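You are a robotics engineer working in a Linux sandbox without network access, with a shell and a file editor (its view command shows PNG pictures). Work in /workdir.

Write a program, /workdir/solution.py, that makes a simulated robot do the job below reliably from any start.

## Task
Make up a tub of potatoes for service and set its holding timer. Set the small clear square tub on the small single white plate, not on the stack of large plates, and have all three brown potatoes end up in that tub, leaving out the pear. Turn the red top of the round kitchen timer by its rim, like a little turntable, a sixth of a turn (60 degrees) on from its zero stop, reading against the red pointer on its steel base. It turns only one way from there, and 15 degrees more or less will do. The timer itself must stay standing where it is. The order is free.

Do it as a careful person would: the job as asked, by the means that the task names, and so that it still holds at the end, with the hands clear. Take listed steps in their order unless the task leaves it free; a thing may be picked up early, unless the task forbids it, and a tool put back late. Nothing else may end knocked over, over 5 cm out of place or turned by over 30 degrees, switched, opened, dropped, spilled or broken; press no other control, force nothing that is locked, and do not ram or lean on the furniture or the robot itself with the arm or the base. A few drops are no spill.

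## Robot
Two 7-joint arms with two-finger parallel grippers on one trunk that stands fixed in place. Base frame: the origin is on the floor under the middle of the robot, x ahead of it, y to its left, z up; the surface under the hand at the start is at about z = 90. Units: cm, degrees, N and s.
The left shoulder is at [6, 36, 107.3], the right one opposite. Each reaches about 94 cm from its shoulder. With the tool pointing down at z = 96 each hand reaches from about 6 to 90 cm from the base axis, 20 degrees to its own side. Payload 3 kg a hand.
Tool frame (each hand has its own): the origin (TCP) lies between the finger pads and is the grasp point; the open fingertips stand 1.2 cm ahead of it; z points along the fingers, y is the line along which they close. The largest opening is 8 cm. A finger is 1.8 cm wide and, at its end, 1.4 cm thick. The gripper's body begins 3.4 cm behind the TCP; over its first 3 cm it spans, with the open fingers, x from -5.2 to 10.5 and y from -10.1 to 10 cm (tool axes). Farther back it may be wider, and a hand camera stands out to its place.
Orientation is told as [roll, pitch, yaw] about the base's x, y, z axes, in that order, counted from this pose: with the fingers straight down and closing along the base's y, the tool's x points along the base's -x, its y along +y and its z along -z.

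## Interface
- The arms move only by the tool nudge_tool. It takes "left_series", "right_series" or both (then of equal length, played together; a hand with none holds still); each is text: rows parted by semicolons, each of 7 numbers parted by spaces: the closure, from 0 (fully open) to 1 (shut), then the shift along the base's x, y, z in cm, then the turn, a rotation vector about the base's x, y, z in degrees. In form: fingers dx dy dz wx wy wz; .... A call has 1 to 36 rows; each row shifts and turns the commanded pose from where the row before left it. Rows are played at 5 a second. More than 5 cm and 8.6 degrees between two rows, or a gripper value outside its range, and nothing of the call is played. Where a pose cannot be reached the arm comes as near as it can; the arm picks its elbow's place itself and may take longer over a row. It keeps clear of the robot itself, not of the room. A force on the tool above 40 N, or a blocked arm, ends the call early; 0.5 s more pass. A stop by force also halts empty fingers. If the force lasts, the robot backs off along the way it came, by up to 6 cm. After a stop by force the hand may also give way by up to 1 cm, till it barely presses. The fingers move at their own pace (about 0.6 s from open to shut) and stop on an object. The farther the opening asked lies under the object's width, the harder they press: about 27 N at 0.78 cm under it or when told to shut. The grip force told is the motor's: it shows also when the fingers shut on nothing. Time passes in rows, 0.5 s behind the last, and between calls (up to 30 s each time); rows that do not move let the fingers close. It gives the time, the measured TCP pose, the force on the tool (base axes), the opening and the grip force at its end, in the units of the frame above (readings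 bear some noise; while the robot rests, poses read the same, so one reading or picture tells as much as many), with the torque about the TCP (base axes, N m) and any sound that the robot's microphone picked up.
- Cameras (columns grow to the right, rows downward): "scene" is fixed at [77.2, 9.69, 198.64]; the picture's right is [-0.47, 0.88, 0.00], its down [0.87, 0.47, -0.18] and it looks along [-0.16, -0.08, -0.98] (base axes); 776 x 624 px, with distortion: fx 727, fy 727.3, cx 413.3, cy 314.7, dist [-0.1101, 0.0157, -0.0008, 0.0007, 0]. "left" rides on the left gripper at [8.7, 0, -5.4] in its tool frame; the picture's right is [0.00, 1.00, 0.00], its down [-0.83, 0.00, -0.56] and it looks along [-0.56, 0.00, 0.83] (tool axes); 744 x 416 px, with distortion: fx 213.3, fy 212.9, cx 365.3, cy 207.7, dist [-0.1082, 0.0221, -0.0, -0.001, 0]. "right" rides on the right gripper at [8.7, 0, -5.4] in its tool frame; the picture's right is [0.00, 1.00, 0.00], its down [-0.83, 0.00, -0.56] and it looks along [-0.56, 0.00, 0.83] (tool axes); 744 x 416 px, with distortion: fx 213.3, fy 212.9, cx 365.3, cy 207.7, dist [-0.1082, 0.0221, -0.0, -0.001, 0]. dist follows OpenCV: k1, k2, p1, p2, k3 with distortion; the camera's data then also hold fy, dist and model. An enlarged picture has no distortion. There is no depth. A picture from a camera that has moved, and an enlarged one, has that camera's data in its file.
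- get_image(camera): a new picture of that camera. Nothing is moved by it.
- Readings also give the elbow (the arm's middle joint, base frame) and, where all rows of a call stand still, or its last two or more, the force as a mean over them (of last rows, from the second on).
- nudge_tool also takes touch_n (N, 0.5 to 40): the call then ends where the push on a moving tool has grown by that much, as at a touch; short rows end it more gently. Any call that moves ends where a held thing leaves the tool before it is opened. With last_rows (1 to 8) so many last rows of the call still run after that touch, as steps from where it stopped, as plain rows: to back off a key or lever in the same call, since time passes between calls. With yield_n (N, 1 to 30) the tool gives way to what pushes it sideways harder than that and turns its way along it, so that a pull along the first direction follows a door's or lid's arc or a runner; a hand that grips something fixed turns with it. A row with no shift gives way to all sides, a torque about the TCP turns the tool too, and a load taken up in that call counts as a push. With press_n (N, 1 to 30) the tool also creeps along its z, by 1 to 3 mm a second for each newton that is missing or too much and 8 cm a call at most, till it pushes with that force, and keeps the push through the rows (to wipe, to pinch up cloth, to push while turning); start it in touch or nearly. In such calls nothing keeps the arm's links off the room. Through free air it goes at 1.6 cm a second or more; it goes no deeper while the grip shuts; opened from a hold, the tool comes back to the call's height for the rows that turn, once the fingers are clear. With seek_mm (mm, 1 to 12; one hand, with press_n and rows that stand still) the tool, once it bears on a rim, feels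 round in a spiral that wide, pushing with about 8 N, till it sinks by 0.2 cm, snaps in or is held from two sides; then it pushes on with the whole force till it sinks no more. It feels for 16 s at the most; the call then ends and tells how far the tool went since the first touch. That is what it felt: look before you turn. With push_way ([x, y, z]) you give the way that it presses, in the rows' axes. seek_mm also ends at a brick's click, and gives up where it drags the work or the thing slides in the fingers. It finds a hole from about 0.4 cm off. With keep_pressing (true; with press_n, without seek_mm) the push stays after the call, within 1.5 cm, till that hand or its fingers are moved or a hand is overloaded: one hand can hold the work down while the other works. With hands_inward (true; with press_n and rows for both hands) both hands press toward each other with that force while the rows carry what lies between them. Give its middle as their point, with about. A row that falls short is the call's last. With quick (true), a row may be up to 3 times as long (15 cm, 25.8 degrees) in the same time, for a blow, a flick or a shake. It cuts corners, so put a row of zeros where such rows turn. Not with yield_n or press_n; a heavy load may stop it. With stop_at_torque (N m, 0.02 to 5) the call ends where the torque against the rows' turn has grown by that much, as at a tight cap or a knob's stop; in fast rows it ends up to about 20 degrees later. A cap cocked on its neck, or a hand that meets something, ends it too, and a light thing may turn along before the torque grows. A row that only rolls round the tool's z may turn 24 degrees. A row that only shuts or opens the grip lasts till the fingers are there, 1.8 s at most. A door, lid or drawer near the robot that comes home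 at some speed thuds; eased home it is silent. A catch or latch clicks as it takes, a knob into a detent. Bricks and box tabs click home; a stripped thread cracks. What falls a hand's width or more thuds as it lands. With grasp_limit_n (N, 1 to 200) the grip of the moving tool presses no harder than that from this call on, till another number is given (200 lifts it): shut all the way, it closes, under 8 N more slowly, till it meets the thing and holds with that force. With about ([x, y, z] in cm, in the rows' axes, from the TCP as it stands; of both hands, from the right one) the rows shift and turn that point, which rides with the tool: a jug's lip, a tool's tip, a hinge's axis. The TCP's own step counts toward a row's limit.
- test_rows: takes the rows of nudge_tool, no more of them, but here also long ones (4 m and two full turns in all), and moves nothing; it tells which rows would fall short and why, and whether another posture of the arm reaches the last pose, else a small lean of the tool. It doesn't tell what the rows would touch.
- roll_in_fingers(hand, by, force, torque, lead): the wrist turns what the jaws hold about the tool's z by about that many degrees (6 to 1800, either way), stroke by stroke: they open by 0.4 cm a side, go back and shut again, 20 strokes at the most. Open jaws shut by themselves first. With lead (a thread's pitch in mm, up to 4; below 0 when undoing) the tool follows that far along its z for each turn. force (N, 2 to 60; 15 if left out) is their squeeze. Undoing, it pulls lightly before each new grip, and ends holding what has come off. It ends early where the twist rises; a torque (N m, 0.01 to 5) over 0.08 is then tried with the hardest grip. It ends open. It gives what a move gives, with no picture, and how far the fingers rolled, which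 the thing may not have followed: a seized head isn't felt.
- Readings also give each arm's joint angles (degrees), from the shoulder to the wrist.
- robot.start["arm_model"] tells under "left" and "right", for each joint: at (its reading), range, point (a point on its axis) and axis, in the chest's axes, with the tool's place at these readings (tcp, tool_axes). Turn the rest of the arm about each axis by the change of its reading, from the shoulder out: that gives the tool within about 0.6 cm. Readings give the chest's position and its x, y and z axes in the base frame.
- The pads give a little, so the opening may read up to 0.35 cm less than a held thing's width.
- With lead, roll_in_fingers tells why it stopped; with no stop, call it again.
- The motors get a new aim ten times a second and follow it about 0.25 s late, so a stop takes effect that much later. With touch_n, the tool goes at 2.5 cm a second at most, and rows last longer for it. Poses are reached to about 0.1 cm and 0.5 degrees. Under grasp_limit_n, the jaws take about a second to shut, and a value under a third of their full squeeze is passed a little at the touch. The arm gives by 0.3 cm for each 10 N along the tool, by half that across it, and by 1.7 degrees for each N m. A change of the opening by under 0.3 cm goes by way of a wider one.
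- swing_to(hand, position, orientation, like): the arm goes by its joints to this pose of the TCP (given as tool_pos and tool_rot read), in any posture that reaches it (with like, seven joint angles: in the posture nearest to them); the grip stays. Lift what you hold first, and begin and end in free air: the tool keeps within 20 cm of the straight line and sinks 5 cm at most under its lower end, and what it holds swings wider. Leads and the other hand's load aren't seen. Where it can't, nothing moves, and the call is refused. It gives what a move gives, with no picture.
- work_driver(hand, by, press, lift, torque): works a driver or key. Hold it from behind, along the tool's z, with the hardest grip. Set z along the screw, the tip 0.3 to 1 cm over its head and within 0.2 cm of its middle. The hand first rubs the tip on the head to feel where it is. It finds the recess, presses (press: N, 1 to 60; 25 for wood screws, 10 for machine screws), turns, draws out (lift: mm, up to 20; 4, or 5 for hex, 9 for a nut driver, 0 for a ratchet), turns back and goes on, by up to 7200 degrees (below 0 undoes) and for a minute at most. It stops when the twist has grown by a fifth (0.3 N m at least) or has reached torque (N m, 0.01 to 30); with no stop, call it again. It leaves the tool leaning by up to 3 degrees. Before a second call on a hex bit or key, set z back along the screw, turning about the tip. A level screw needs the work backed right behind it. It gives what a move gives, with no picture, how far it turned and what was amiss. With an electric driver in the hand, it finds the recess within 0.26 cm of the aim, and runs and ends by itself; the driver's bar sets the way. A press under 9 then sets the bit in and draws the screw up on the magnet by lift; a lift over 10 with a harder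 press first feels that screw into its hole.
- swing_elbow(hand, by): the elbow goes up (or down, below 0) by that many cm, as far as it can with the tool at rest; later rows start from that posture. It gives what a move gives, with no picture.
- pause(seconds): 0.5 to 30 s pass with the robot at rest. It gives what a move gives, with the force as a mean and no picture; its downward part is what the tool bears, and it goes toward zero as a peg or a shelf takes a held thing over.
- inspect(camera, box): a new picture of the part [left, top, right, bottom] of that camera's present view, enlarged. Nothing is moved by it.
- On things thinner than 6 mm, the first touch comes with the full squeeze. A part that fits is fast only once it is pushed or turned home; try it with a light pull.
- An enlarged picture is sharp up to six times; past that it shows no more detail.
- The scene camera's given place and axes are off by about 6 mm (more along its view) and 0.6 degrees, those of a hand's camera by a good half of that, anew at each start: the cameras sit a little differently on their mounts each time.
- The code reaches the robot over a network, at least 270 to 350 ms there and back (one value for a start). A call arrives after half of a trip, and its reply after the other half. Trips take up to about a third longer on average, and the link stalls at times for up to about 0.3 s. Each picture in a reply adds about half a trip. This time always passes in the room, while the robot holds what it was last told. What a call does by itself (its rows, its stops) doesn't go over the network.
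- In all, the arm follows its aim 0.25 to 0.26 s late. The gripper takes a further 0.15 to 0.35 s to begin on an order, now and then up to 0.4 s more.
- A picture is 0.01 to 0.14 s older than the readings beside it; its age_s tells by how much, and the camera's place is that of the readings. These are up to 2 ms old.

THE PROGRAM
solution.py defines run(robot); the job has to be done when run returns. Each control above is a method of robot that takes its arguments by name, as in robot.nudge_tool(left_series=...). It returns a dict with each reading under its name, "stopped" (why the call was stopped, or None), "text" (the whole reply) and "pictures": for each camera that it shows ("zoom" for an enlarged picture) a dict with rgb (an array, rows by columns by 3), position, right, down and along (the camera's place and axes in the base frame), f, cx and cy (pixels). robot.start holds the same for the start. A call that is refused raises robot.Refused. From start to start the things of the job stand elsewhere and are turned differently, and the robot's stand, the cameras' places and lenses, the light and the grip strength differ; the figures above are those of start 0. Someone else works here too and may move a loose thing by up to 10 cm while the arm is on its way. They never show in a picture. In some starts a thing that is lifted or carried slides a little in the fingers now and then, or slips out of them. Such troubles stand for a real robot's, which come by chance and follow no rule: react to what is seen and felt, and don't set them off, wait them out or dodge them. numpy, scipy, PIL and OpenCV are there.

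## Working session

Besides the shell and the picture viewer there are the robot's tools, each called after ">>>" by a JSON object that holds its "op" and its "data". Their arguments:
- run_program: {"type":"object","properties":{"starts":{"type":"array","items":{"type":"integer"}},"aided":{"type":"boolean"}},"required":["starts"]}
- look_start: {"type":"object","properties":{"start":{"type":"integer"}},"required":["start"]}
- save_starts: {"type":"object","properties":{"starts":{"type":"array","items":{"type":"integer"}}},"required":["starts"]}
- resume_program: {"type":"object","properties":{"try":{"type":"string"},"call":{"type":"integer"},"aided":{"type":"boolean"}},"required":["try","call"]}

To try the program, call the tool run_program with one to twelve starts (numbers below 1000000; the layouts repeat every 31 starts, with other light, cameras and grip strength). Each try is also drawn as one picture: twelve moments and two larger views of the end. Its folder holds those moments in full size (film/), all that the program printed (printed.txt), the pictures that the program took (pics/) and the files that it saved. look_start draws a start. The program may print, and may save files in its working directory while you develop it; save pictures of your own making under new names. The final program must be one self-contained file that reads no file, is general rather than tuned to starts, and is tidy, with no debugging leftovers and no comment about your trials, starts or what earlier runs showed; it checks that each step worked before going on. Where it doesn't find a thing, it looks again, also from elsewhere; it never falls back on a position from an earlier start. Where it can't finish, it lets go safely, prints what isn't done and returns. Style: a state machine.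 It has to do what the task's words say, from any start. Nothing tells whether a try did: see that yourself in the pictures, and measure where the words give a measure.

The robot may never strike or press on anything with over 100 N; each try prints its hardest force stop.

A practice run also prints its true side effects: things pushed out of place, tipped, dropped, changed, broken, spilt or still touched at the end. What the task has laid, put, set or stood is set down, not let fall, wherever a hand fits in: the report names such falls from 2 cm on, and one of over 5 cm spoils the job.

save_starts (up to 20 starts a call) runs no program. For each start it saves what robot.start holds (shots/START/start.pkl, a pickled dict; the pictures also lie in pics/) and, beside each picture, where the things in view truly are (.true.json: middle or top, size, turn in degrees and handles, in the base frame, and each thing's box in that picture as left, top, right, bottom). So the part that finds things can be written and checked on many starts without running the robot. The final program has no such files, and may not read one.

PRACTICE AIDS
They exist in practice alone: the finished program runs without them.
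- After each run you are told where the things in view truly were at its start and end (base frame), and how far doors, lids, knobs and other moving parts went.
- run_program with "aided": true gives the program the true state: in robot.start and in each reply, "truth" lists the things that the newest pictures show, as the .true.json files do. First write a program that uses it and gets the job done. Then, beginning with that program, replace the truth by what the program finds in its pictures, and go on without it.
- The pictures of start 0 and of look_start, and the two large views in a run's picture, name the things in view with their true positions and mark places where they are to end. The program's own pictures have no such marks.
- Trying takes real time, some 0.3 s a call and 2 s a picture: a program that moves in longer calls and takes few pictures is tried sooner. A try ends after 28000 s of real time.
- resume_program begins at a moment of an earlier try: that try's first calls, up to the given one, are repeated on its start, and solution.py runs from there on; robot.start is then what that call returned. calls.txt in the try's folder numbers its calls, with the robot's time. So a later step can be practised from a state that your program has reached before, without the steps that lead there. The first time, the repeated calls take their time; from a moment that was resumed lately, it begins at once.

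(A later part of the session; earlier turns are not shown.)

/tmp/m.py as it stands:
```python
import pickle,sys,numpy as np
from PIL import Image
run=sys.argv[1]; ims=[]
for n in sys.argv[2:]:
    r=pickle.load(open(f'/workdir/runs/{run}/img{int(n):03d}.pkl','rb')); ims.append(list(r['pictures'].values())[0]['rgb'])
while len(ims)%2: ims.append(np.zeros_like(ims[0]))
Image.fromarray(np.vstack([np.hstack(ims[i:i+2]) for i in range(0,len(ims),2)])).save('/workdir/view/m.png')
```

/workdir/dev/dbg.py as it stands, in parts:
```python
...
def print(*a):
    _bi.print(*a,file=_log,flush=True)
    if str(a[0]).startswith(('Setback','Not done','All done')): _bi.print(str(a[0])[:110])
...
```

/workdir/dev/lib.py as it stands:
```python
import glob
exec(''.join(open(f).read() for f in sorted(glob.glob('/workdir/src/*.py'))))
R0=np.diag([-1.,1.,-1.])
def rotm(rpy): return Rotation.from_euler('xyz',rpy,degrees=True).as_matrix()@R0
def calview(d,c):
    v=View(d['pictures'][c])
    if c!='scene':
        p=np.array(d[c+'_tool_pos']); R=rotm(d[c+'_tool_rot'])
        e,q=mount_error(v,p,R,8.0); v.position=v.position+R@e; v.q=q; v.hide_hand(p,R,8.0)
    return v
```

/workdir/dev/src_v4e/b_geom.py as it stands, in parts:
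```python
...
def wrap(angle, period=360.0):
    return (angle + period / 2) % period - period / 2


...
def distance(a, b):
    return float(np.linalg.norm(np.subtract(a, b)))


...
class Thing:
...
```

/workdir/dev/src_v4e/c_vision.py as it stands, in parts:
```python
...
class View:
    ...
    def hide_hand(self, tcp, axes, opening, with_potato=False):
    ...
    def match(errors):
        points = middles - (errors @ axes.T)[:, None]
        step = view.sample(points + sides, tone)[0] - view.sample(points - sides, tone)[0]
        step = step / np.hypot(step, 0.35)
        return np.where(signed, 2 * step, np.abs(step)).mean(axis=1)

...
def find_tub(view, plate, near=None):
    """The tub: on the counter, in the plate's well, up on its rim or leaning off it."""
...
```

View /workdir/view/m.png

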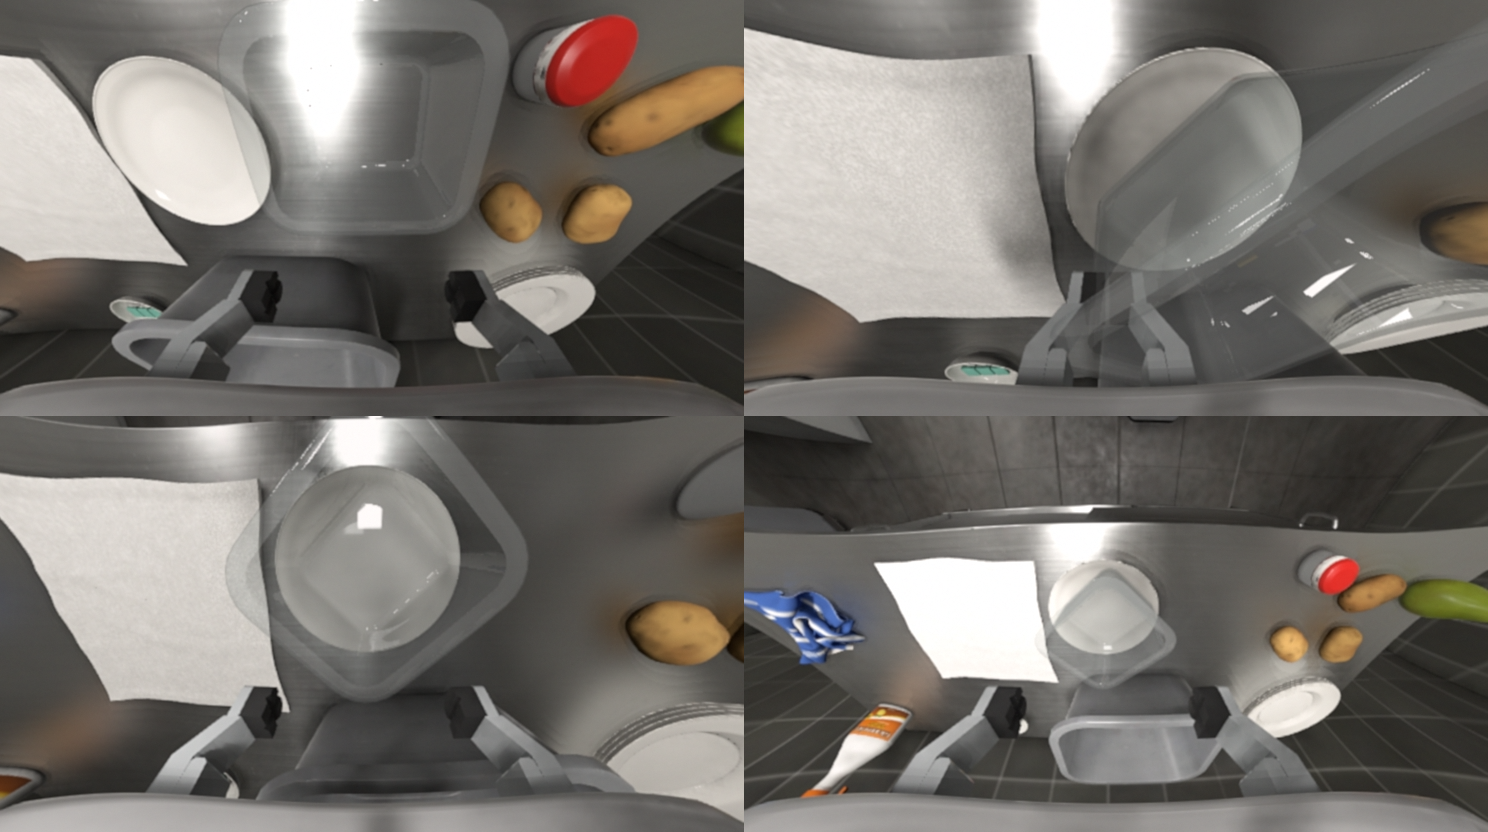

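>>> {"op": "run_program", "data": {"starts": [3332,3333,3334,3335,3336,3337,3338,3339,3340,3341]}}

```text
start 3332: the program ran to its end; ended at 398 s after 167 calls; force stops 0; side effects: none; picture: runs/022_start3332/film.png
truly, at the start (base frame, cm): clear tub middle [67.5, -3.1, 95.0], turned -85.0 degrees; side plate middle [69.0, -26.0, 91.0], turned 180.0 degrees; potato middle [75.4, 13.9, 92.6], turned -92.0 degrees; potato middle [62.3, 25.1, 92.6], turned 168.0 degrees; potato middle [76.3, 29.3, 92.6], turned 18.0 degrees; dial middle [62.7, 15.0, 94.8], turned to 0.0 degrees (shut 0.0, open 355.0); pear middle [65.0, 37.0, 94.9], turned 180.0 degrees; kitchen timer middle [62.7, 15.0, 91.7], turned 178.0 degrees
truly, at the end (base frame, cm): clear tub middle [69.3, -25.8, 96.2], turned -89.0 degrees; side plate middle [69.1, -26.0, 91.0], turned -180.0 degrees; potato middle [67.7, -28.4, 94.1], turned 148.0 degrees; potato middle [69.2, -26.3, 98.6], turned 146.0 degrees; potato middle [70.7, -22.5, 94.4], turned -29.0 degrees; dial middle [62.6, 14.9, 94.8], turned to 61.9 degrees (shut 0.0, open 355.0); kitchen timer middle [62.6, 14.9, 91.7], turned 176.0 degrees; pear middle [65.0, 37.0, 94.9], turned 180.0 degrees
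truly, parts that move: dial turns from 0 (shut) to 355 (open) degrees: 0 at the start, 0 to 64 on the way, 61.9 at the end; left clean ware counter sliding door slides from 0 (shut) to 590 (open) mm: 0 at the start, 0 to 0 on the way, 0 at the end
All done.

start 3333: the program ran to its end; ended at 408 s after 172 calls; force stops 0; side effects: none; picture: runs/022_start3333/film.png
truly, at the start (base frame, cm): clear tub middle [76.0, -7.0, 95.0], turned 180.0 degrees; side plate middle [74.0, -26.0, 91.0], turned 180.0 degrees; potato middle [76.5, 16.2, 92.6], turned -10.0 degrees; potato middle [68.0, 25.0, 92.6], turned 180.0 degrees; potato middle [82.0, 27.0, 92.6], turned 180.0 degrees; dial middle [71.7, 6.5, 94.8], turned to 0.0 degrees (shut 0.0, open 355.0); pear middle [70.0, 37.0, 94.9], turned 180.0 degrees
truly, at the end (base frame, cm): clear tub middle [74.0, -25.6, 96.2], turned 179.0 degrees; side plate middle [73.9, -25.8, 91.0], turned 179.0 degrees; potato middle [71.1, -23.3, 94.8], turned 40.0 degrees; potato middle [77.1, -24.1, 99.1], turned 134.0 degrees; potato middle [75.3, -27.4, 94.2], turned -140.0 degrees; dial middle [71.3, 6.4, 94.8], turned to 59.7 degrees (shut 0.0, open 355.0); pear middle [70.0, 37.0, 94.9], turned 180.0 degrees; kitchen timer middle [71.3, 6.4, 91.7], turned 105.0 degrees
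truly, parts that move: dial turns from 0 (shut) to 355 (open) degrees: 0 at the start, 0 to 62.4 on the way, 59.7 at the end; left clean ware counter sliding door slides from 0 (shut) to 590 (open) mm: 0 at the start, 0 to 0 on the way, 0 at the end
All done.

start 3334: the program ran to its end; ended at 419 s after 173 calls; force stops 0; side effects: none; picture: runs/022_start3334/film.png
truly, at the start (base frame, cm): clear tub middle [71.0, -2.0, 95.0], turned -180.0 degrees; side plate middle [69.0, -21.0, 91.0], turned -180.0 degrees; potato middle [75.2, 22.1, 92.6], turned -5.0 degrees; potato middle [62.3, 28.9, 92.6], turned -101.0 degrees; potato middle [77.0, 32.0, 92.6], turned -180.0 degrees; dial middle [66.1, 11.6, 94.8], turned to 0.0 degrees (shut 0.0, open 355.0); pear middle [65.0, 42.0, 94.9], turned 180.0 degrees; kitchen timer middle [66.1, 11.6, 91.7], turned -162.0 degrees
truly, at the end (base frame, cm): clear tub middle [69.1, -21.8, 96.1], turned 180.0 degrees; side plate middle [69.1, -20.9, 91.0], turned 180.0 degrees; potato middle [71.8, -19.6, 94.4], turned -44.0 degrees; potato middle [66.4, -22.7, 94.2], turned 131.0 degrees; potato middle [69.3, -22.5, 99.0], turned 128.0 degrees; dial middle [66.1, 11.3, 94.8], turned to 57.8 degrees (shut 0.0, open 355.0); kitchen timer middle [66.1, 11.3, 91.7], turned -168.0 degrees; pear middle [65.0, 42.0, 94.9], turned 180.0 degrees; drying cloth middle [73.9, -48.1, 90.3]
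truly, parts that move: dial turns from 0 (shut) to 355 (open) degrees: 0 at the start, 0 to 59.8 on the way, 57.8 at the end; left clean ware counter sliding door slides from 0 (shut) to 590 (open) mm: 0 at the start, 0 to 0 on the way, 0 at the end
All done.

start 3335: the program ran to its end; ended at 398 s after 162 calls; force stops 0; side effects: none; picture: runs/022_start3335/film.png
truly, at the start (base frame, cm): clear tub middle [67.9, 0.5, 95.0], turned -99.0 degrees; side plate middle [74.0, -21.0, 91.0], turned -180.0 degrees; potato middle [80.7, 22.0, 92.6], turned -169.0 degrees; potato middle [66.8, 28.6, 92.6], turned -120.0 degrees; potato middle [82.0, 32.0, 92.6], turned -180.0 degrees; dial middle [70.2, 17.2, 94.8], turned to 0.0 degrees (shut 0.0, open 355.0); kitchen timer middle [70.2, 17.2, 91.7], turned -160.0 degrees; pear middle [70.0, 42.0, 94.9], turned 180.0 degrees
truly, at the end (base frame, cm): clear tub middle [74.4, -21.2, 96.2], turned -92.0 degrees; side plate middle [73.9, -21.1, 91.0], turned -178.0 degrees; potato middle [72.1, -18.5, 94.7], turned -114.0 degrees; potato middle [76.6, -22.6, 94.3], turned -122.0 degrees; potato middle [75.1, -21.8, 99.4], turned -142.0 degrees; dial middle [70.2, 17.0, 94.8], turned to 58.4 degrees (shut 0.0, open 355.0); kitchen timer middle [70.2, 17.0, 91.7], turned -165.0 degrees; pear middle [70.0, 42.0, 94.9], turned 180.0 degrees
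truly, parts that move: dial turns from 0 (shut) to 355 (open) degrees: 0 at the start, 0 to 60.5 on the way, 58.4 at the end; left clean ware counter sliding door slides from 0 (shut) to 590 (open) mm: 0 at the start, 0 to 0 on the way, 0 at the end
All done.

start 3336: the program ran to its end; ended at 392 s after 163 calls; force stops 0; side effects: none; picture: runs/022_start3336/film.png
truly, at the start (base frame, cm): clear tub middle [65.1, -0.1, 95.0], turned -174.0 degrees; side plate middle [69.0, -21.0, 91.0], turned -180.0 degrees; potato middle [76.8, 17.2, 92.6], turned -95.0 degrees; potato middle [61.2, 29.3, 92.6], turned -135.0 degrees; potato middle [77.0, 32.0, 92.6], turned -180.0 degrees; dial middle [66.6, 17.1, 94.8], turned to 0.0 degrees (shut 0.0, open 355.0); pear middle [65.0, 42.0, 94.9], turned 180.0 degrees; kitchen timer middle [66.6, 17.1, 91.7], turned -161.0 degrees
truly, at the end (base frame, cm): clear tub middle [68.9, -21.7, 96.2], turned 177.0 degrees; side plate middle [69.0, -21.1, 91.0], turned -180.0 degrees; potato middle [68.7, -21.9, 99.2], turned 137.0 degrees; potato middle [71.3, -19.8, 94.3], turned 149.0 degrees; potato middle [66.4, -23.3, 94.3], turned 126.0 degrees; dial middle [66.6, 16.9, 94.8], turned to 60.4 degrees (shut 0.0, open 355.0); kitchen timer middle [66.6, 16.9, 91.7], turned -164.0 degrees; pear middle [65.0, 42.0, 94.9], turned 180.0 degrees; drying cloth middle [73.9, -48.1, 90.3]
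truly, parts that move: dial turns from 0 (shut) to 355 (open) degrees: 0 at the start, 0 to 62.4 on the way, 60.4 at the end; left clean ware counter sliding door slides from 0 (shut) to 590 (open) mm: 0 at the start, 0 to 0 on the way, 0 at the end
All done.

start 3337: the program ran to its end; ended at 461 s after 186 calls; force stops 0; side effects: none; picture: runs/022_start3337/film.png
truly, at the start (base frame, cm): clear tub middle [70.8, -2.5, 95.0], turned 0.0 degrees; side plate middle [65.1, -24.1, 91.0], turned 172.0 degrees; potato middle [76.4, 16.1, 92.6], turned -19.0 degrees; potato middle [63.0, 25.0, 92.6], turned 180.0 degrees; potato middle [75.4, 27.3, 92.6], turned -22.0 degrees; dial middle [63.7, 14.9, 94.8], turned to 0.0 degrees (shut 0.0, open 355.0); pear middle [65.0, 37.0, 94.9], turned 180.0 degrees; kitchen timer middle [63.7, 14.9, 91.7], turned 114.0 degrees
truly, at the end (base frame, cm): clear tub middle [64.9, -24.5, 96.2], turned -1.0 degrees; side plate middle [65.1, -24.1, 91.0], turned 172.0 degrees; potato middle [62.9, -26.1, 94.3], turned -43.0 degrees; potato middle [64.5, -25.0, 98.9], turned 139.0 degrees; potato middle [67.4, -21.8, 94.5], turned -29.0 degrees; dial middle [63.8, 14.9, 94.8], turned to 60.1 degrees (shut 0.0, open 355.0); kitchen timer middle [63.8, 14.9, 91.7], turned 110.0 degrees; pear middle [65.0, 37.0, 94.9], turned 180.0 degrees
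truly, parts that move: dial turns from 0 (shut) to 355 (open) degrees: 0 at the start, 0 to 62.4 on the way, 60.1 at the end; left clean ware counter sliding door slides from 0 (shut) to 590 (open) mm: 0 at the start, 0 to 0 on the way, 0 at the end
Setback: the left arm did not get through: stopped in row 4 (left hand): the held thing left the tool; the com
All done.

start 3338: the program ran to its end; ended at 380 s after 157 calls; force stops 0; side effects: none; picture: runs/022_start3338/film.png
truly, at the start (base frame, cm): clear tub middle [71.0, -7.0, 95.0], turned 180.0 degrees; side plate middle [69.0, -26.0, 91.0], turned 180.0 degrees; potato middle [75.5, 11.5, 92.6], turned -99.0 degrees; potato middle [59.8, 24.1, 92.6], turned -139.0 degrees; potato middle [77.0, 27.0, 92.6], turned 180.0 degrees; dial middle [56.5, 6.9, 94.8], turned to 0.0 degrees (shut 0.0, open 355.0); pear middle [65.0, 37.0, 94.9], turned 180.0 degrees; kitchen timer middle [56.5, 6.9, 91.7], turned -81.0 degrees
truly, at the end (base frame, cm): clear tub middle [68.7, -26.7, 96.2], turned 177.0 degrees; side plate middle [68.8, -26.1, 91.0], turned -179.0 degrees; potato middle [66.6, -28.3, 94.3], turned 140.0 degrees; potato middle [71.4, -24.4, 94.8], turned 154.0 degrees; potato middle [70.5, -29.5, 98.1], turned 146.0 degrees; dial middle [56.5, 6.8, 94.8], turned to 58.7 degrees (shut 0.0, open 355.0); pear middle [65.0, 37.0, 94.9], turned 180.0 degrees; kitchen timer middle [56.5, 6.8, 91.7], turned -86.0 degrees
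truly, parts that move: dial turns from 0 (shut) to 355 (open) degrees: 0 at the start, 0 to 60.9 on the way, 58.7 at the end; left clean ware counter sliding door slides from 0 (shut) to 590 (open) mm: 0 at the start, 0 to 0 on the way, 0 at the end
All done.

start 3339: the program ran to its end; ended at 430 s after 172 calls; force stops 0; side effects: none; picture: runs/022_start3339/film.png
truly, at the start (base frame, cm): clear tub middle [76.0, -12.0, 95.0], turned -180.0 degrees; side plate middle [74.0, -31.0, 91.0], turned -180.0 degrees; potato middle [80.6, 5.3, 92.6], turned -176.0 degrees; potato middle [68.0, 20.0, 92.6], turned -180.0 degrees; potato middle [82.0, 22.0, 92.6], turned -180.0 degrees; dial middle [70.4, 10.2, 94.8], turned to 0.0 degrees (shut 0.0, open 355.0); pear middle [70.0, 32.0, 94.9], turned 180.0 degrees; kitchen timer middle [70.4, 10.2, 91.7], turned 104.0 degrees
truly, at the end (base frame, cm): clear tub middle [73.5, -31.3, 96.2], turned 177.0 degrees; side plate middle [73.9, -31.1, 91.0], turned 179.0 degrees; potato middle [71.2, -33.0, 94.3], turned 135.0 degrees; potato middle [71.9, -30.5, 98.8], turned 135.0 degrees; potato middle [76.2, -29.7, 94.4], turned 125.0 degrees; dial middle [70.3, 10.1, 94.8], turned to 59.2 degrees (shut 0.0, open 355.0); pear middle [70.0, 32.0, 94.9], turned 180.0 degrees; kitchen timer middle [70.3, 10.1, 91.7], turned 100.0 degrees
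truly, parts that move: dial turns from 0 (shut) to 355 (open) degrees: 0 at the start, 0 to 61.7 on the way, 59.2 at the end; left clean ware counter sliding door slides from 0 (shut) to 590 (open) mm: 0 at the start, 0 to 0 on the way, 0 at the end
All done.

start 3340: the program ran to its end; ended at 361 s after 152 calls; force stops 0; side effects: none; picture: runs/022_start3340/film.png
truly, at the start (base frame, cm): clear tub middle [71.0, -7.0, 95.0], turned 180.0 degrees; side plate middle [69.0, -26.0, 91.0], turned 180.0 degrees; potato middle [76.4, 15.1, 92.6], turned 48.0 degrees; potato middle [62.7, 23.8, 92.6], turned -73.0 degrees; potato middle [77.0, 27.0, 92.6], turned 180.0 degrees; dial middle [60.7, 9.0, 94.8], turned to 0.0 degrees (shut 0.0, open 355.0); pear middle [65.0, 37.0, 94.9], turned 180.0 degrees; kitchen timer middle [60.7, 9.0, 91.7], turned -25.0 degrees
truly, at the end (base frame, cm): clear tub middle [69.3, -26.2, 96.2], turned 180.0 degrees; side plate middle [69.0, -26.1, 91.0], turned -179.0 degrees; potato middle [66.9, -27.8, 94.2], turned -46.0 degrees; potato middle [72.3, -24.4, 94.3], turned -51.0 degrees; potato middle [69.2, -26.6, 98.7], turned 129.0 degrees; dial middle [60.8, 8.8, 94.8], turned to 60.3 degrees (shut 0.0, open 355.0); pear middle [65.0, 37.0, 94.9], turned 180.0 degrees; kitchen timer middle [60.8, 8.8, 91.7], turned -29.0 degrees
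truly, parts that move: dial turns from 0 (shut) to 355 (open) degrees: 0 at the start, 0 to 62.6 on the way, 60.3 at the end; left clean ware counter sliding door slides from 0 (shut) to 590 (open) mm: 0 at the start, 0 to 0 on the way, 0 at the end
All done.

start 3341: the program ran to its end; ended at 1691 s after 597 calls; force stops 0; side effects: none; picture: runs/022_start3341/film.png
truly, at the start (base frame, cm): clear tub middle [68.0, -0.3, 95.0], turned -179.0 degrees; side plate middle [69.0, -21.0, 91.0], turned 180.0 degrees; potato middle [73.2, 16.8, 92.6], turned 78.0 degrees; potato middle [63.0, 30.0, 92.6], turned 180.0 degrees; potato middle [77.0, 32.0, 92.6], turned 180.0 degrees; dial middle [60.6, 20.8, 94.8], turned to 0.0 degrees (shut 0.0, open 355.0); kitchen timer middle [60.6, 20.8, 91.7], turned 76.0 degrees; pear middle [65.0, 42.0, 94.9], turned 180.0 degrees
truly, at the end (base frame, cm): clear tub middle [68.8, -22.2, 96.1], turned 179.0 degrees; side plate middle [68.9, -21.2, 91.0], turned 179.0 degrees; potato middle [66.9, -23.4, 94.2], turned -53.0 degrees; potato middle [65.4, 7.9, 92.6], turned 163.0 degrees; potato middle [71.9, -20.3, 94.3], turned 131.0 degrees; dial middle [60.3, 20.7, 94.8], turned to 58.3 degrees (shut 0.0, open 355.0); kitchen timer middle [60.3, 20.7, 91.7], turned 71.0 degrees; pear middle [65.0, 42.0, 94.9], turned 180.0 degrees; drying cloth middle [73.9, -48.1, 90.3]
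truly, parts that move: dial turns from 0 (shut) to 355 (open) degrees: 0 at the start, 0 to 60.9 on the way, 58.3 at the end; left clean ware counter sliding door slides from 0 (shut) to 590 (open) mm: 0 at the start, 0 to 0 on the way, 0 at the end
Setback: the hand met something on its way down
Setback: the tub is no longer where it was
Setback: the tub is no longer where it was
Setback: the tub is no longer where it was
Setback: the tub is no longer where it was
Setback: the tub is no longer where it was
Setback: the tub is no longer where it was
Setback: the tub is no longer where it was
Setback: the tub is no longer where it was
Setback: the tub is no longer where it was
Setback: the tub is no longer where it was
Setback: the tub is no longer where it was
Setback: the tub is no longer where it was
Setback: the tub is no longer where it was
Setback: the tub is no longer where it was
Setback: the tub is no longer where it was
Not done: not all potatoes are in the tub
```

```bash
cd /workdir; bash dev/ev.sh 022 | cut -c1-200 | head -60; grep -n -m1 -B22 -A25 "no longer" runs/022_start3341/log.txt | cut -c1-230
```

```text
== 022_start3332 timer 0.0 62.8 heaps 1:52 2:99 3:121
   [165] decide All done.
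== 022_start3333 timer 0.0 61.0 heaps 1:47 2:95 3:158
   [170] decide All done.
== 022_start3334 timer 0.2 59.0 heaps 1:47 2:97 3:121
   [13] place_tub slide 0.3->0.63
   [127] load_potato slide 6.28->6.04
   [171] decide All done.
== 022_start3335 timer 0.5 59.5 heaps 1:47 2:87 3:106
   [67] relay_potato slide 6.49->6.28
   [160] decide All done.
== 022_start3336 timer 0.0 61.2 heaps 1:46 2:99 3:111
   [161] decide All done.
== 022_start3337 timer 0.0 61.2 heaps 1:53 2:97 3:112
   [100] relay_potato slide 6.03->0.0
   [100] relay_potato Setback: the left arm did not get through: stopped in row 4 (left hand): the held thing left the tool; the commanded pose is now the measured one
   [184] decide All done.
== 022_start3338 timer 0.0 59.5 heaps 1:44 2:87 3:123
   [155] decide All done.
== 022_start3339 timer 0.2 60.5 heaps 1:51 2:89 3:119
   [170] decide All done.
== 022_start3340 timer 0.0 61.0 heaps 1:49 2:94 3:120
   [150] decide All done.
== 022_start3341 timer 0.2 59.5 heaps 1:52 1:53 1:52 1:51 1:52 1:51 1:52 1:53 1:52 2:92 2:93 2:92
   [12] grasp_tub Setback: the hand met something on its way down
   [28] place_tub slide 0.28->0.53
   [68] load_potato Setback: the tub is no longer where it was
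   [132] load_potato Setback: the tub is no longer where it was
   [159] load_potato slide 6.32->6.12
   [159] load_potato Setback: the tub is no longer where it was
   [186] load_potato Setback: the tub is no longer where it was
   [213] load_potato Setback: the tub is no longer where it was
   [240] load_potato Setback: the tub is no longer where it was
   [267] load_potato Setback: the tub is no longer where it was
   [294] load_potato Setback: the tub is no longer where it was
   [321] load_potato Setback: the tub is no longer where it was
   [348] load_potato Setback: the tub is no longer where it was
   [423] load_potato Setback: the tub is no longer where it was
   [450] load_potato Setback: the tub is no longer where it was
   [477] load_potato Setback: the tub is no longer where it was
   [504] load_potato Setback: the tub is no longer where it was
   [527] load_potato slide 6.31->6.07
   [531] load_potato Setback: the tub is no longer where it was
   [595] decide Not done: not all potatoes are in the tub
88-   [54] t131.4 l [56.92, 22.06, 119.99] [0.0, -0.1, 0.0] F[-0.5, 0.5, 0.0] T[-0.04, 0.0, -0.03] w7.97 q3,-6,11   
89-   [55] t133.9 r [56.99, -19.97, 119.98] [0.1, 0.0, -0.2] F[0.1, -0.1, -0.3] T[-0.01, 0.01, 0.02] w7.97 q11,-5,6   
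90-   [56] image left 
91-   [57] image right 
92-   cpu 2.2
93-STATE decide | loaded 0 heap 0 | plate(69.0,-21.1,0,q0.79) tub(68.6,-22.1,1,q0.75) timer(60.3,20.6,106,q0.97) pear(64.5,41.5,48,q0.56) bowl(98.5,-13.7,0,q0.57) potato(62.7,29.8,169,q0.97) potato(65.7,9.9,164,q0.96) potato(76.2,
94-   cpu 0.0
95-STATE grasp_potato | loaded 0 heap 0 | plate(69.0,-21.1,0,q0.79) tub(68.6,-22.1,1,q0.75) timer(60.3,20.6,106,q0.97) pear(64.5,41.5,48,q0.56) bowl(98.5,-13.7,0,q0.57) potato(62.7,29.8,169,q0.97) potato(65.7,9.9,164,q0.96) potato
96-   [58] t145.2 l [54.02, 39.98, 117.96] [-0.1, 0.0, 0.3] F[-0.3, -1.2, 0.0] T[-0.04, -0.01, -0.02] w7.97 q-4,-14,-0   
97-   [59] t148.6 r [65.63, 9.95, 107.96] [0.0, -0.1, -15.8] F[0.7, 0.2, 0.5] T[-0.02, -0.01, 0.0] w7.97 q31,43,12   
98-   [60] t152.3 r [65.62, 9.93, 101.77] [0.1, -0.1, -15.8] F[0.9, -0.2, -0.1] T[0.02, -0.03, -0.02] w7.97 q30,42,12 {'touch_n': 4.0}  
99-   [61] image right 
100-   [62] t158.6 r [65.98, 10.15, 92.71] [0.1, -0.1, -15.7] F[0.8, 1.0, -1.0] T[0.03, -0.02, 0.02] w7.97 q30,47,11 {'touch_n': 4.0}  
101-   [63] t161.0 r [65.97, 10.14, 92.71] [0.1, -0.1, -15.7] F[0.7, -0.8, 0.5] T[-0.01, -0.01, -0.02] w6.53 q30,47,11 {'grasp_limit_n': 200}  
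102-   cpu 6.3
103-STATE load_potato | loaded 0 heap 0 | plate(69.0,-21.1,0,q0.79) tub(68.6,-22.1,1,q0.75) timer(60.6,20.6,75,q0.97) pear(64.5,41.5,48,q0.56) bowl(98.5,-13.7,0,q0.57) potato(66.0,10.0,165,q0.93) potato(62.7,29.8,169,q0.97) potato
104-   [64] t166.2 r [68.63, -21.93, 108.41] [-0.1, -0.2, -47.9] F[0.4, 0.6, -2.0] T[0.01, 0.0, -0.02] w6.53 q12,16,0   
105-   [65] image right 
106-   [66] t172.0 r [71.75, -21.97, 115.71] [0.2, 0.2, -0.4] F[0.1, -0.2, -0.6] T[0.01, 0.0, 0.02] w6.53 q8,22,5   
107-   [67] image right 
108-   [68] t178.1 r [68.64, -22.02, 108.29] [0.1, -0.2, -47.8] F[0.5, 0.3, -1.3] T[0.01, 0.01, -0.05] w6.53 q12,16,0   
109-   cpu 5.4
110:Setback: the tub is no longer where it was
111-STATE recover | loaded 0 heap 0 | plate(69.0,-21.1,0,q0.79) timer(60.6,20.6,75,q0.97) pear(64.5,41.5,48,q0.56) bowl(98.5,-13.7,0,q0.57) potato(66.0,10.0,165,q0.93) potato(62.7,29.8,169,q0.97) potato(76.2,31.6,-171,q0.91)
112-   [69] t179.4 r [68.67, -22.0, 108.28] [0.1, -0.1, -47.9] F[-0.3, 0.2, -1.1] T[0.0, 0.0, 0.01] w6.53 q12,16,0   
113-   [70] t184.8 r [65.98, 10.06, 108.3] [0.1, 0.0, -15.5] F[0.0, -0.7, -2.3] T[0.01, 0.01, -0.01] w6.53 q32,44,10   
114-   [71] t192.6 r [66.05, 10.13, 92.72] [0.2, 0.0, -15.6] F[0.7, -0.2, 0.1] T[0.02, -0.02, 0.01] w6.53 q31,47,9 {'touch_n': 2.5} stopped in row 34 (right hand): the force on the tool changed by as much as was asked; the command
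115-   [72] t194.0 r [66.05, 10.13, 92.72] [0.2, 0.0, -15.6] F[-1.0, 0.2, -0.2] T[0.0, -0.02, 0.02] w7.99 q31,47,9   
116-   [73] t196.3 r [65.91, 10.14, 107.97] [0.2, 0.0, -15.6] F[-0.4, -0.3, -0.2] T[-0.01, -0.03, -0.01] w7.99 q32,44,10   
117-   cpu 0.1
118-STATE survey | loaded 0 heap 0 | plate(69.0,-21.1,0,q0.79)
119-   [74] t199.7 r [56.92, -20.07, 120.0] [-0.1, 0.0, -0.1] F[0.3, -0.5, -0.6] T[0.0, 0.01, 0.01] w7.99 q13,-5,4   
120-   [75] t202.2 l [57.06, 21.88, 120.03] [0.1, 0.0, 0.3] F[0.6, -0.4, -1.3] T[-0.01, 0.02, -0.01] w7.97 q4,-6,11   
121-   [76] image left 
122-   [77] image right 
123-   cpu 4.8
124-STATE decide | loaded 0 heap 0 | plate(69.0,-21.1,0,q0.79) tub(69.2,-21.7,1,q0.79) timer(60.3,20.6,111,q0.98) pear(64.6,41.5,49,q0.56) bowl(98.5,-13.7,0,q0.57) potato(62.7,29.7,169,q0.97) potato(65.7,9.9,164,q0.97) potato(76.2
125-   cpu 0.0
126-STATE check_tub | loaded 0 heap 0 | plate(69.0,-21.1,0,q0.79) tub(69.2,-21.7,1,q0.79) timer(60.3,20.6,111,q0.98) pear(64.6,41.5,49,q0.56) bowl(98.5,-13.7,0,q0.57) potato(62.7,29.7,169,q0.97) potato(65.7,9.9,164,q0.97) potato(7
127-   [78] t210.5 l [53.96, 39.94, 118.02] [-0.1, 0.0, 0.3] F[-1.0, -0.1, -0.2] T[0.0, 0.01, 0.02] w7.97 q-4,-14,-0   
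128-   [79] t213.0 r [73.6, -21.71, 109.02] [0.1, 7.9, 0.1] F[-0.2, -0.7, -0.4] T[0.01, 0.01, -0.02] w7.99 q10,32,2   
129-   [80] image right 
130-   cpu 1.1
131-STATE survey | loaded 0 heap 0 | plate(69.0,-21.1,0,q0.79) tub(69.1,-21.8,1,q0.69)
132-   [81] t217.0 r [57.01, -20.08, 119.93] [-0.1, -0.2, -0.1] F[0.6, 1.1, -0.6] T[0.0, -0.03, 0.0] w7.99 q13,-5,4   
133-   [82] t219.5 l [57.03, 21.81, 119.99] [0.1, 0.0, 0.3] F[-0.4, -0.2, 0.0] T[-0.02, 0.02, 0.0] w7.97 q4,-6,11   
134-   [83] image left 
135-   [84] image right 
```

```bash
cd /workdir && python3 /tmp/m.py 022_start3341 65 67 80 129 131 158; cat dev/t17.py; grep -E "image right|STATE (load|check)" runs/022_start3341/log.txt | grep -A2 "STATE load" | grep image | tr -d '\n'
```

```text
import sys; sys.path.insert(0,'/workdir/dev')
import numpy as np,cv2
import lib,imgs
run=sys.argv[1]; ims=[]; raw=[]
for n in map(int,sys.argv[2:]):
    cam,v,tr=imgs.get(run,n)
    p=imgs.named(tr,'side plate')[0]['centre']; t=imgs.named(tr,'clear tub')[0]
    plate=lib.Thing('plate',np.array(p[:2]),0,91.9); z=t['centre'][2]+4.6
    im,g=imgs.ortho(v,np.array(t['centre'][:2]),z,half=16,step=0.07)
    op,_=imgs.ortho(v,np.array(t['centre'][:2]),z,half=16,step=0.07,img=v.open*255)
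    im[op<128]//=2
    s=[lib.TUB_RIM.find(v,zz,plate.xy,5.0) for zz in (99.6,100.6,101.5)]
    print(n,cam,t['centre'],t['yaw'],t['tilt'],[(k.xy.round(1),round(k.yaw),round(k.quality,2)) for k in s])
    f=lib.find_tub(v,plate,np.array(t['centre'][:2])); print('   ',f)
    for q in (t['centre'][:2]+lib.turned(lib.TUB_RIM.points,t['yaw']))[::4]:
        c=((q-g.origin)/g.step).astype(int); cv2.circle(im,(int(c[1]),int(c[0])),1,(255,0,0),-1)
    ims.append(im)
cv2.imwrite('/workdir/view/a.png',np.hstack(ims)[...,::-1])
   [65] image right    [67] image right    [92] image right    [94] image right    [129] image right    [131] image right    [156] image right    [158] image right    [183] image right    [185] image right    [210] image right    [212] image right    [237] image right    [239] image right    [264] image right    [266] image right    [291] image right    [293] image right    [318] image right    [320] image right    [345] image right    [347] image right    [372] image right    [374] image right    [420] image right    [422] image right    [447] image right    [449] image right    [474] image right    [476] image right    [501] image right    [503] image right    [528] image right    [530] image right 
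```

View /workdir/view/m.png

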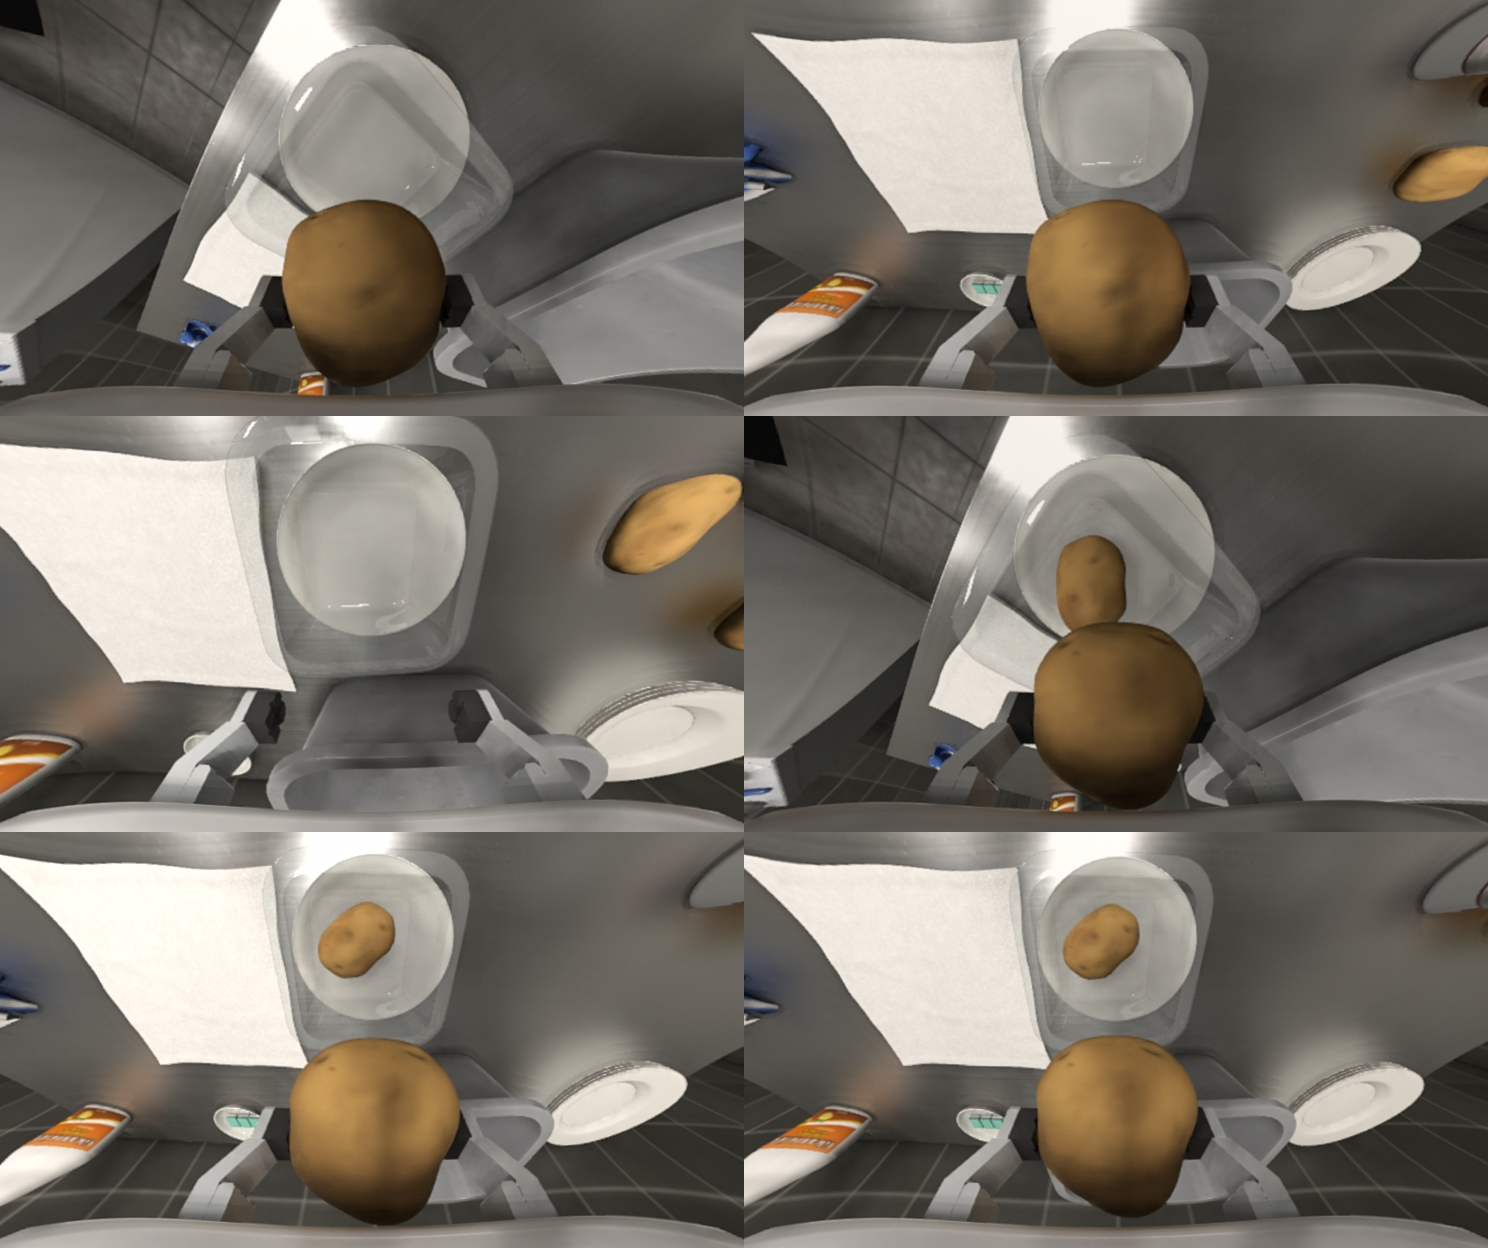

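```bash
cd /workdir && cat > dev/t19.py <<'E'
"""tub matches in the views taken with a potato in the hand"""
import sys,re,glob,os,pickle; sys.path.insert(0,'/workdir/dev')
import numpy as np
import lib,imgs
def load_views(run):
    st=None; out=[]
    for l in open(f'/workdir/runs/{run}/log.txt'):
        if l.startswith('STATE'):
            st=l.split()[1]; k=0
            g=lambda name: re.search(name+r'\(([^)]*)\)',l)
            if st=='load_potato':
                p=[float(x) for x in g('plate').group(1).split(',')[:3]]; t=[float(x) for x in g('tub').group(1).split(',')[:3]]
        m=re.match(r'\s+\[(\d+)\] image',l)
        if m and st=='load_potato':
            out.append((int(m.group(1)),k,lib.Thing('plate',np.array(p[:2]),0,91.9),lib.Thing('tub',np.array(t[:2]),t[2],101.0))); k+=1
    return out
def view(run,n):
    cam,v,tr=imgs.get(run,n); v.hide_hand(v.tcp,v.axes,v.opening,True); return v
if __name__=='__main__':
    lib.TUB_SEEN=0
    for d in sorted(sum((glob.glob(f'/workdir/runs/{a}*') for a in sys.argv[1:]),[])):
        run=os.path.basename(d); s=run[-4:]
        for n,k,plate,tub in load_views(run)[:12]:
            f=lib.find_tub(view(run,n),plate,tub.xy)
            s+=f' | {n}{"ab"[k]} q{f.quality:.2f} d{lib.distance(f.xy,tub.xy):.1f} y{lib.wrap(f.yaw-tub.yaw,90):.0f}'
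        print(s,flush=True)
E
python3 dev/t19.py 019 020 021 022
```

```text
3313 | 48a q0.65 d0.8 y-2 | 82a q0.57 d0.3 y-4 | 116a q0.63 d0.8 y-2
3314 | 48a q0.63 d0.8 y-1 | 82a q0.56 d0.2 y-2 | 118a q0.69 d0.7 y-3
3315 | 50a q0.84 d0.4 y1 | 84a q0.80 d0.2 y0 | 118a q0.78 d0.2 y-0
3316 | 48a q0.66 d0.1 y0 | 82a q0.67 d0.2 y-1 | 116a q0.65 d0.1 y-0
3317 | 48a q0.80 d0.4 y0 | 82a q0.81 d0.2 y-2 | 116a q0.64 d0.7 y-1
3318 | 65a q0.77 d0.0 y-0 | 99a q0.77 d0.0 y-0 | 137a q0.75 d0.4 y2
3319 | 33a q0.85 d0.9 y0 | 67a q0.84 d0.2 y-2 | 101a q0.80 d0.6 y2
3320 | 48a q0.77 d0.4 y-1 | 82a q0.82 d0.1 y0 | 116a q0.80 d0.3 y-0
3321 | 49a q0.77 d0.6 y1 | 83a q0.75 d0.5 y0 | 117a q0.82 d0.1 y0
3322 | 49a q0.64 d0.5 y1 | 83a q0.62 d0.7 y-2 | 117a q0.58 d0.4 y-4
3323 | 48a q0.70 d0.6 y-2 | 82a q0.67 d0.5 y-1 | 116a q0.66 d0.5 y-2
3324 | 48a q0.63 d0.6 y-1 | 82a q0.67 d0.7 y-4 | 116a q0.64 d0.5 y-2
3325 | 48a q0.62 d0.7 y-0 | 82a q0.61 d0.7 y-2 | 116a q0.64 d0.8 y-2
3326 | 48a q0.64 d0.6 y-3 | 82a q0.62 d0.6 y-4 | 120a q0.56 d0.3 y-2
3327 | 48a q0.60 d0.6 y-2 | 82a q0.59 d0.7 y-3 | 116a q0.60 d0.7 y-2
3328 | 49a q0.79 d0.5 y1 | 83a q0.77 d0.5 y1 | 117a q0.77 d0.5 y2
3329 | 49a q0.65 d0.5 y-1 | 83a q0.60 d0.5 y-2 | 117a q0.64 d0.6 y-2
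3330 | 49a q0.71 d0.4 y0 | 83a q0.78 d0.2 y1 | 117a q0.70 d0.2 y0
3331 | 48a q0.70 d0.8 y3 | 82a q0.72 d0.8 y2 | 116a q0.68 d0.3 y-1
3332 | 48a q0.71 d0.2 y1 | 82a q0.69 d0.2 y1 | 116a q0.68 d0.1 y0
3333 | 48a q0.80 d0.5 y2 | 82a q0.78 d0.5 y2 | 116a q0.71 d0.2 y-1
3334 | 50a q0.54 d1.0 y1 | 52b q0.59 d0.1 y0 | 87a q0.50 d0.4 y-3 | 89b q0.58 d0.1 y0 | 124a q0.52 d0.4 y-2 | 126b q0.58 d0.0 y0
3335 | 48a q0.80 d0.1 y2 | 82a q0.80 d0.4 y2 | 116a q0.78 d0.4 y-1
3336 | 49a q0.67 d0.3 y2 | 83a q0.62 d0.4 y-0 | 117a q0.62 d0.5 y-1
3337 | 48a q0.70 d0.3 y-0 | 82a q0.75 d0.1 y0 | 130a q0.70 d0.1 y4
3338 | 48a q0.65 d0.5 y-1 | 82a q0.63 d0.7 y-2 | 116a q0.62 d0.7 y-2
3339 | 48a q0.60 d0.9 y0 | 82a q0.63 d0.2 y-3 | 116a q0.61 d0.7 y-1
3340 | 48a q0.67 d0.2 y-3 | 82a q0.70 d0.2 y-0 | 116a q0.70 d0.2 y-1
3341 | 65a q0.53 d0.7 y-0 | 67b q0.50 d0.4 y-3 | 92a q0.54 d0.4 y-1 | 94b q0.56 d0.1 y-0 | 129a q0.51 d0.2 y1 | 131b q0.56 d0.1 y-1 | 156a q0.51 d0.1 y2 | 158b q0.53 d0.1 y1 | 183a q0.51 d0.1 y1 | 185b q0.56 d0.2 y-0 | 210a q0.47 d0.0 y2 | 212b q0.55 d0.2 y-0
```

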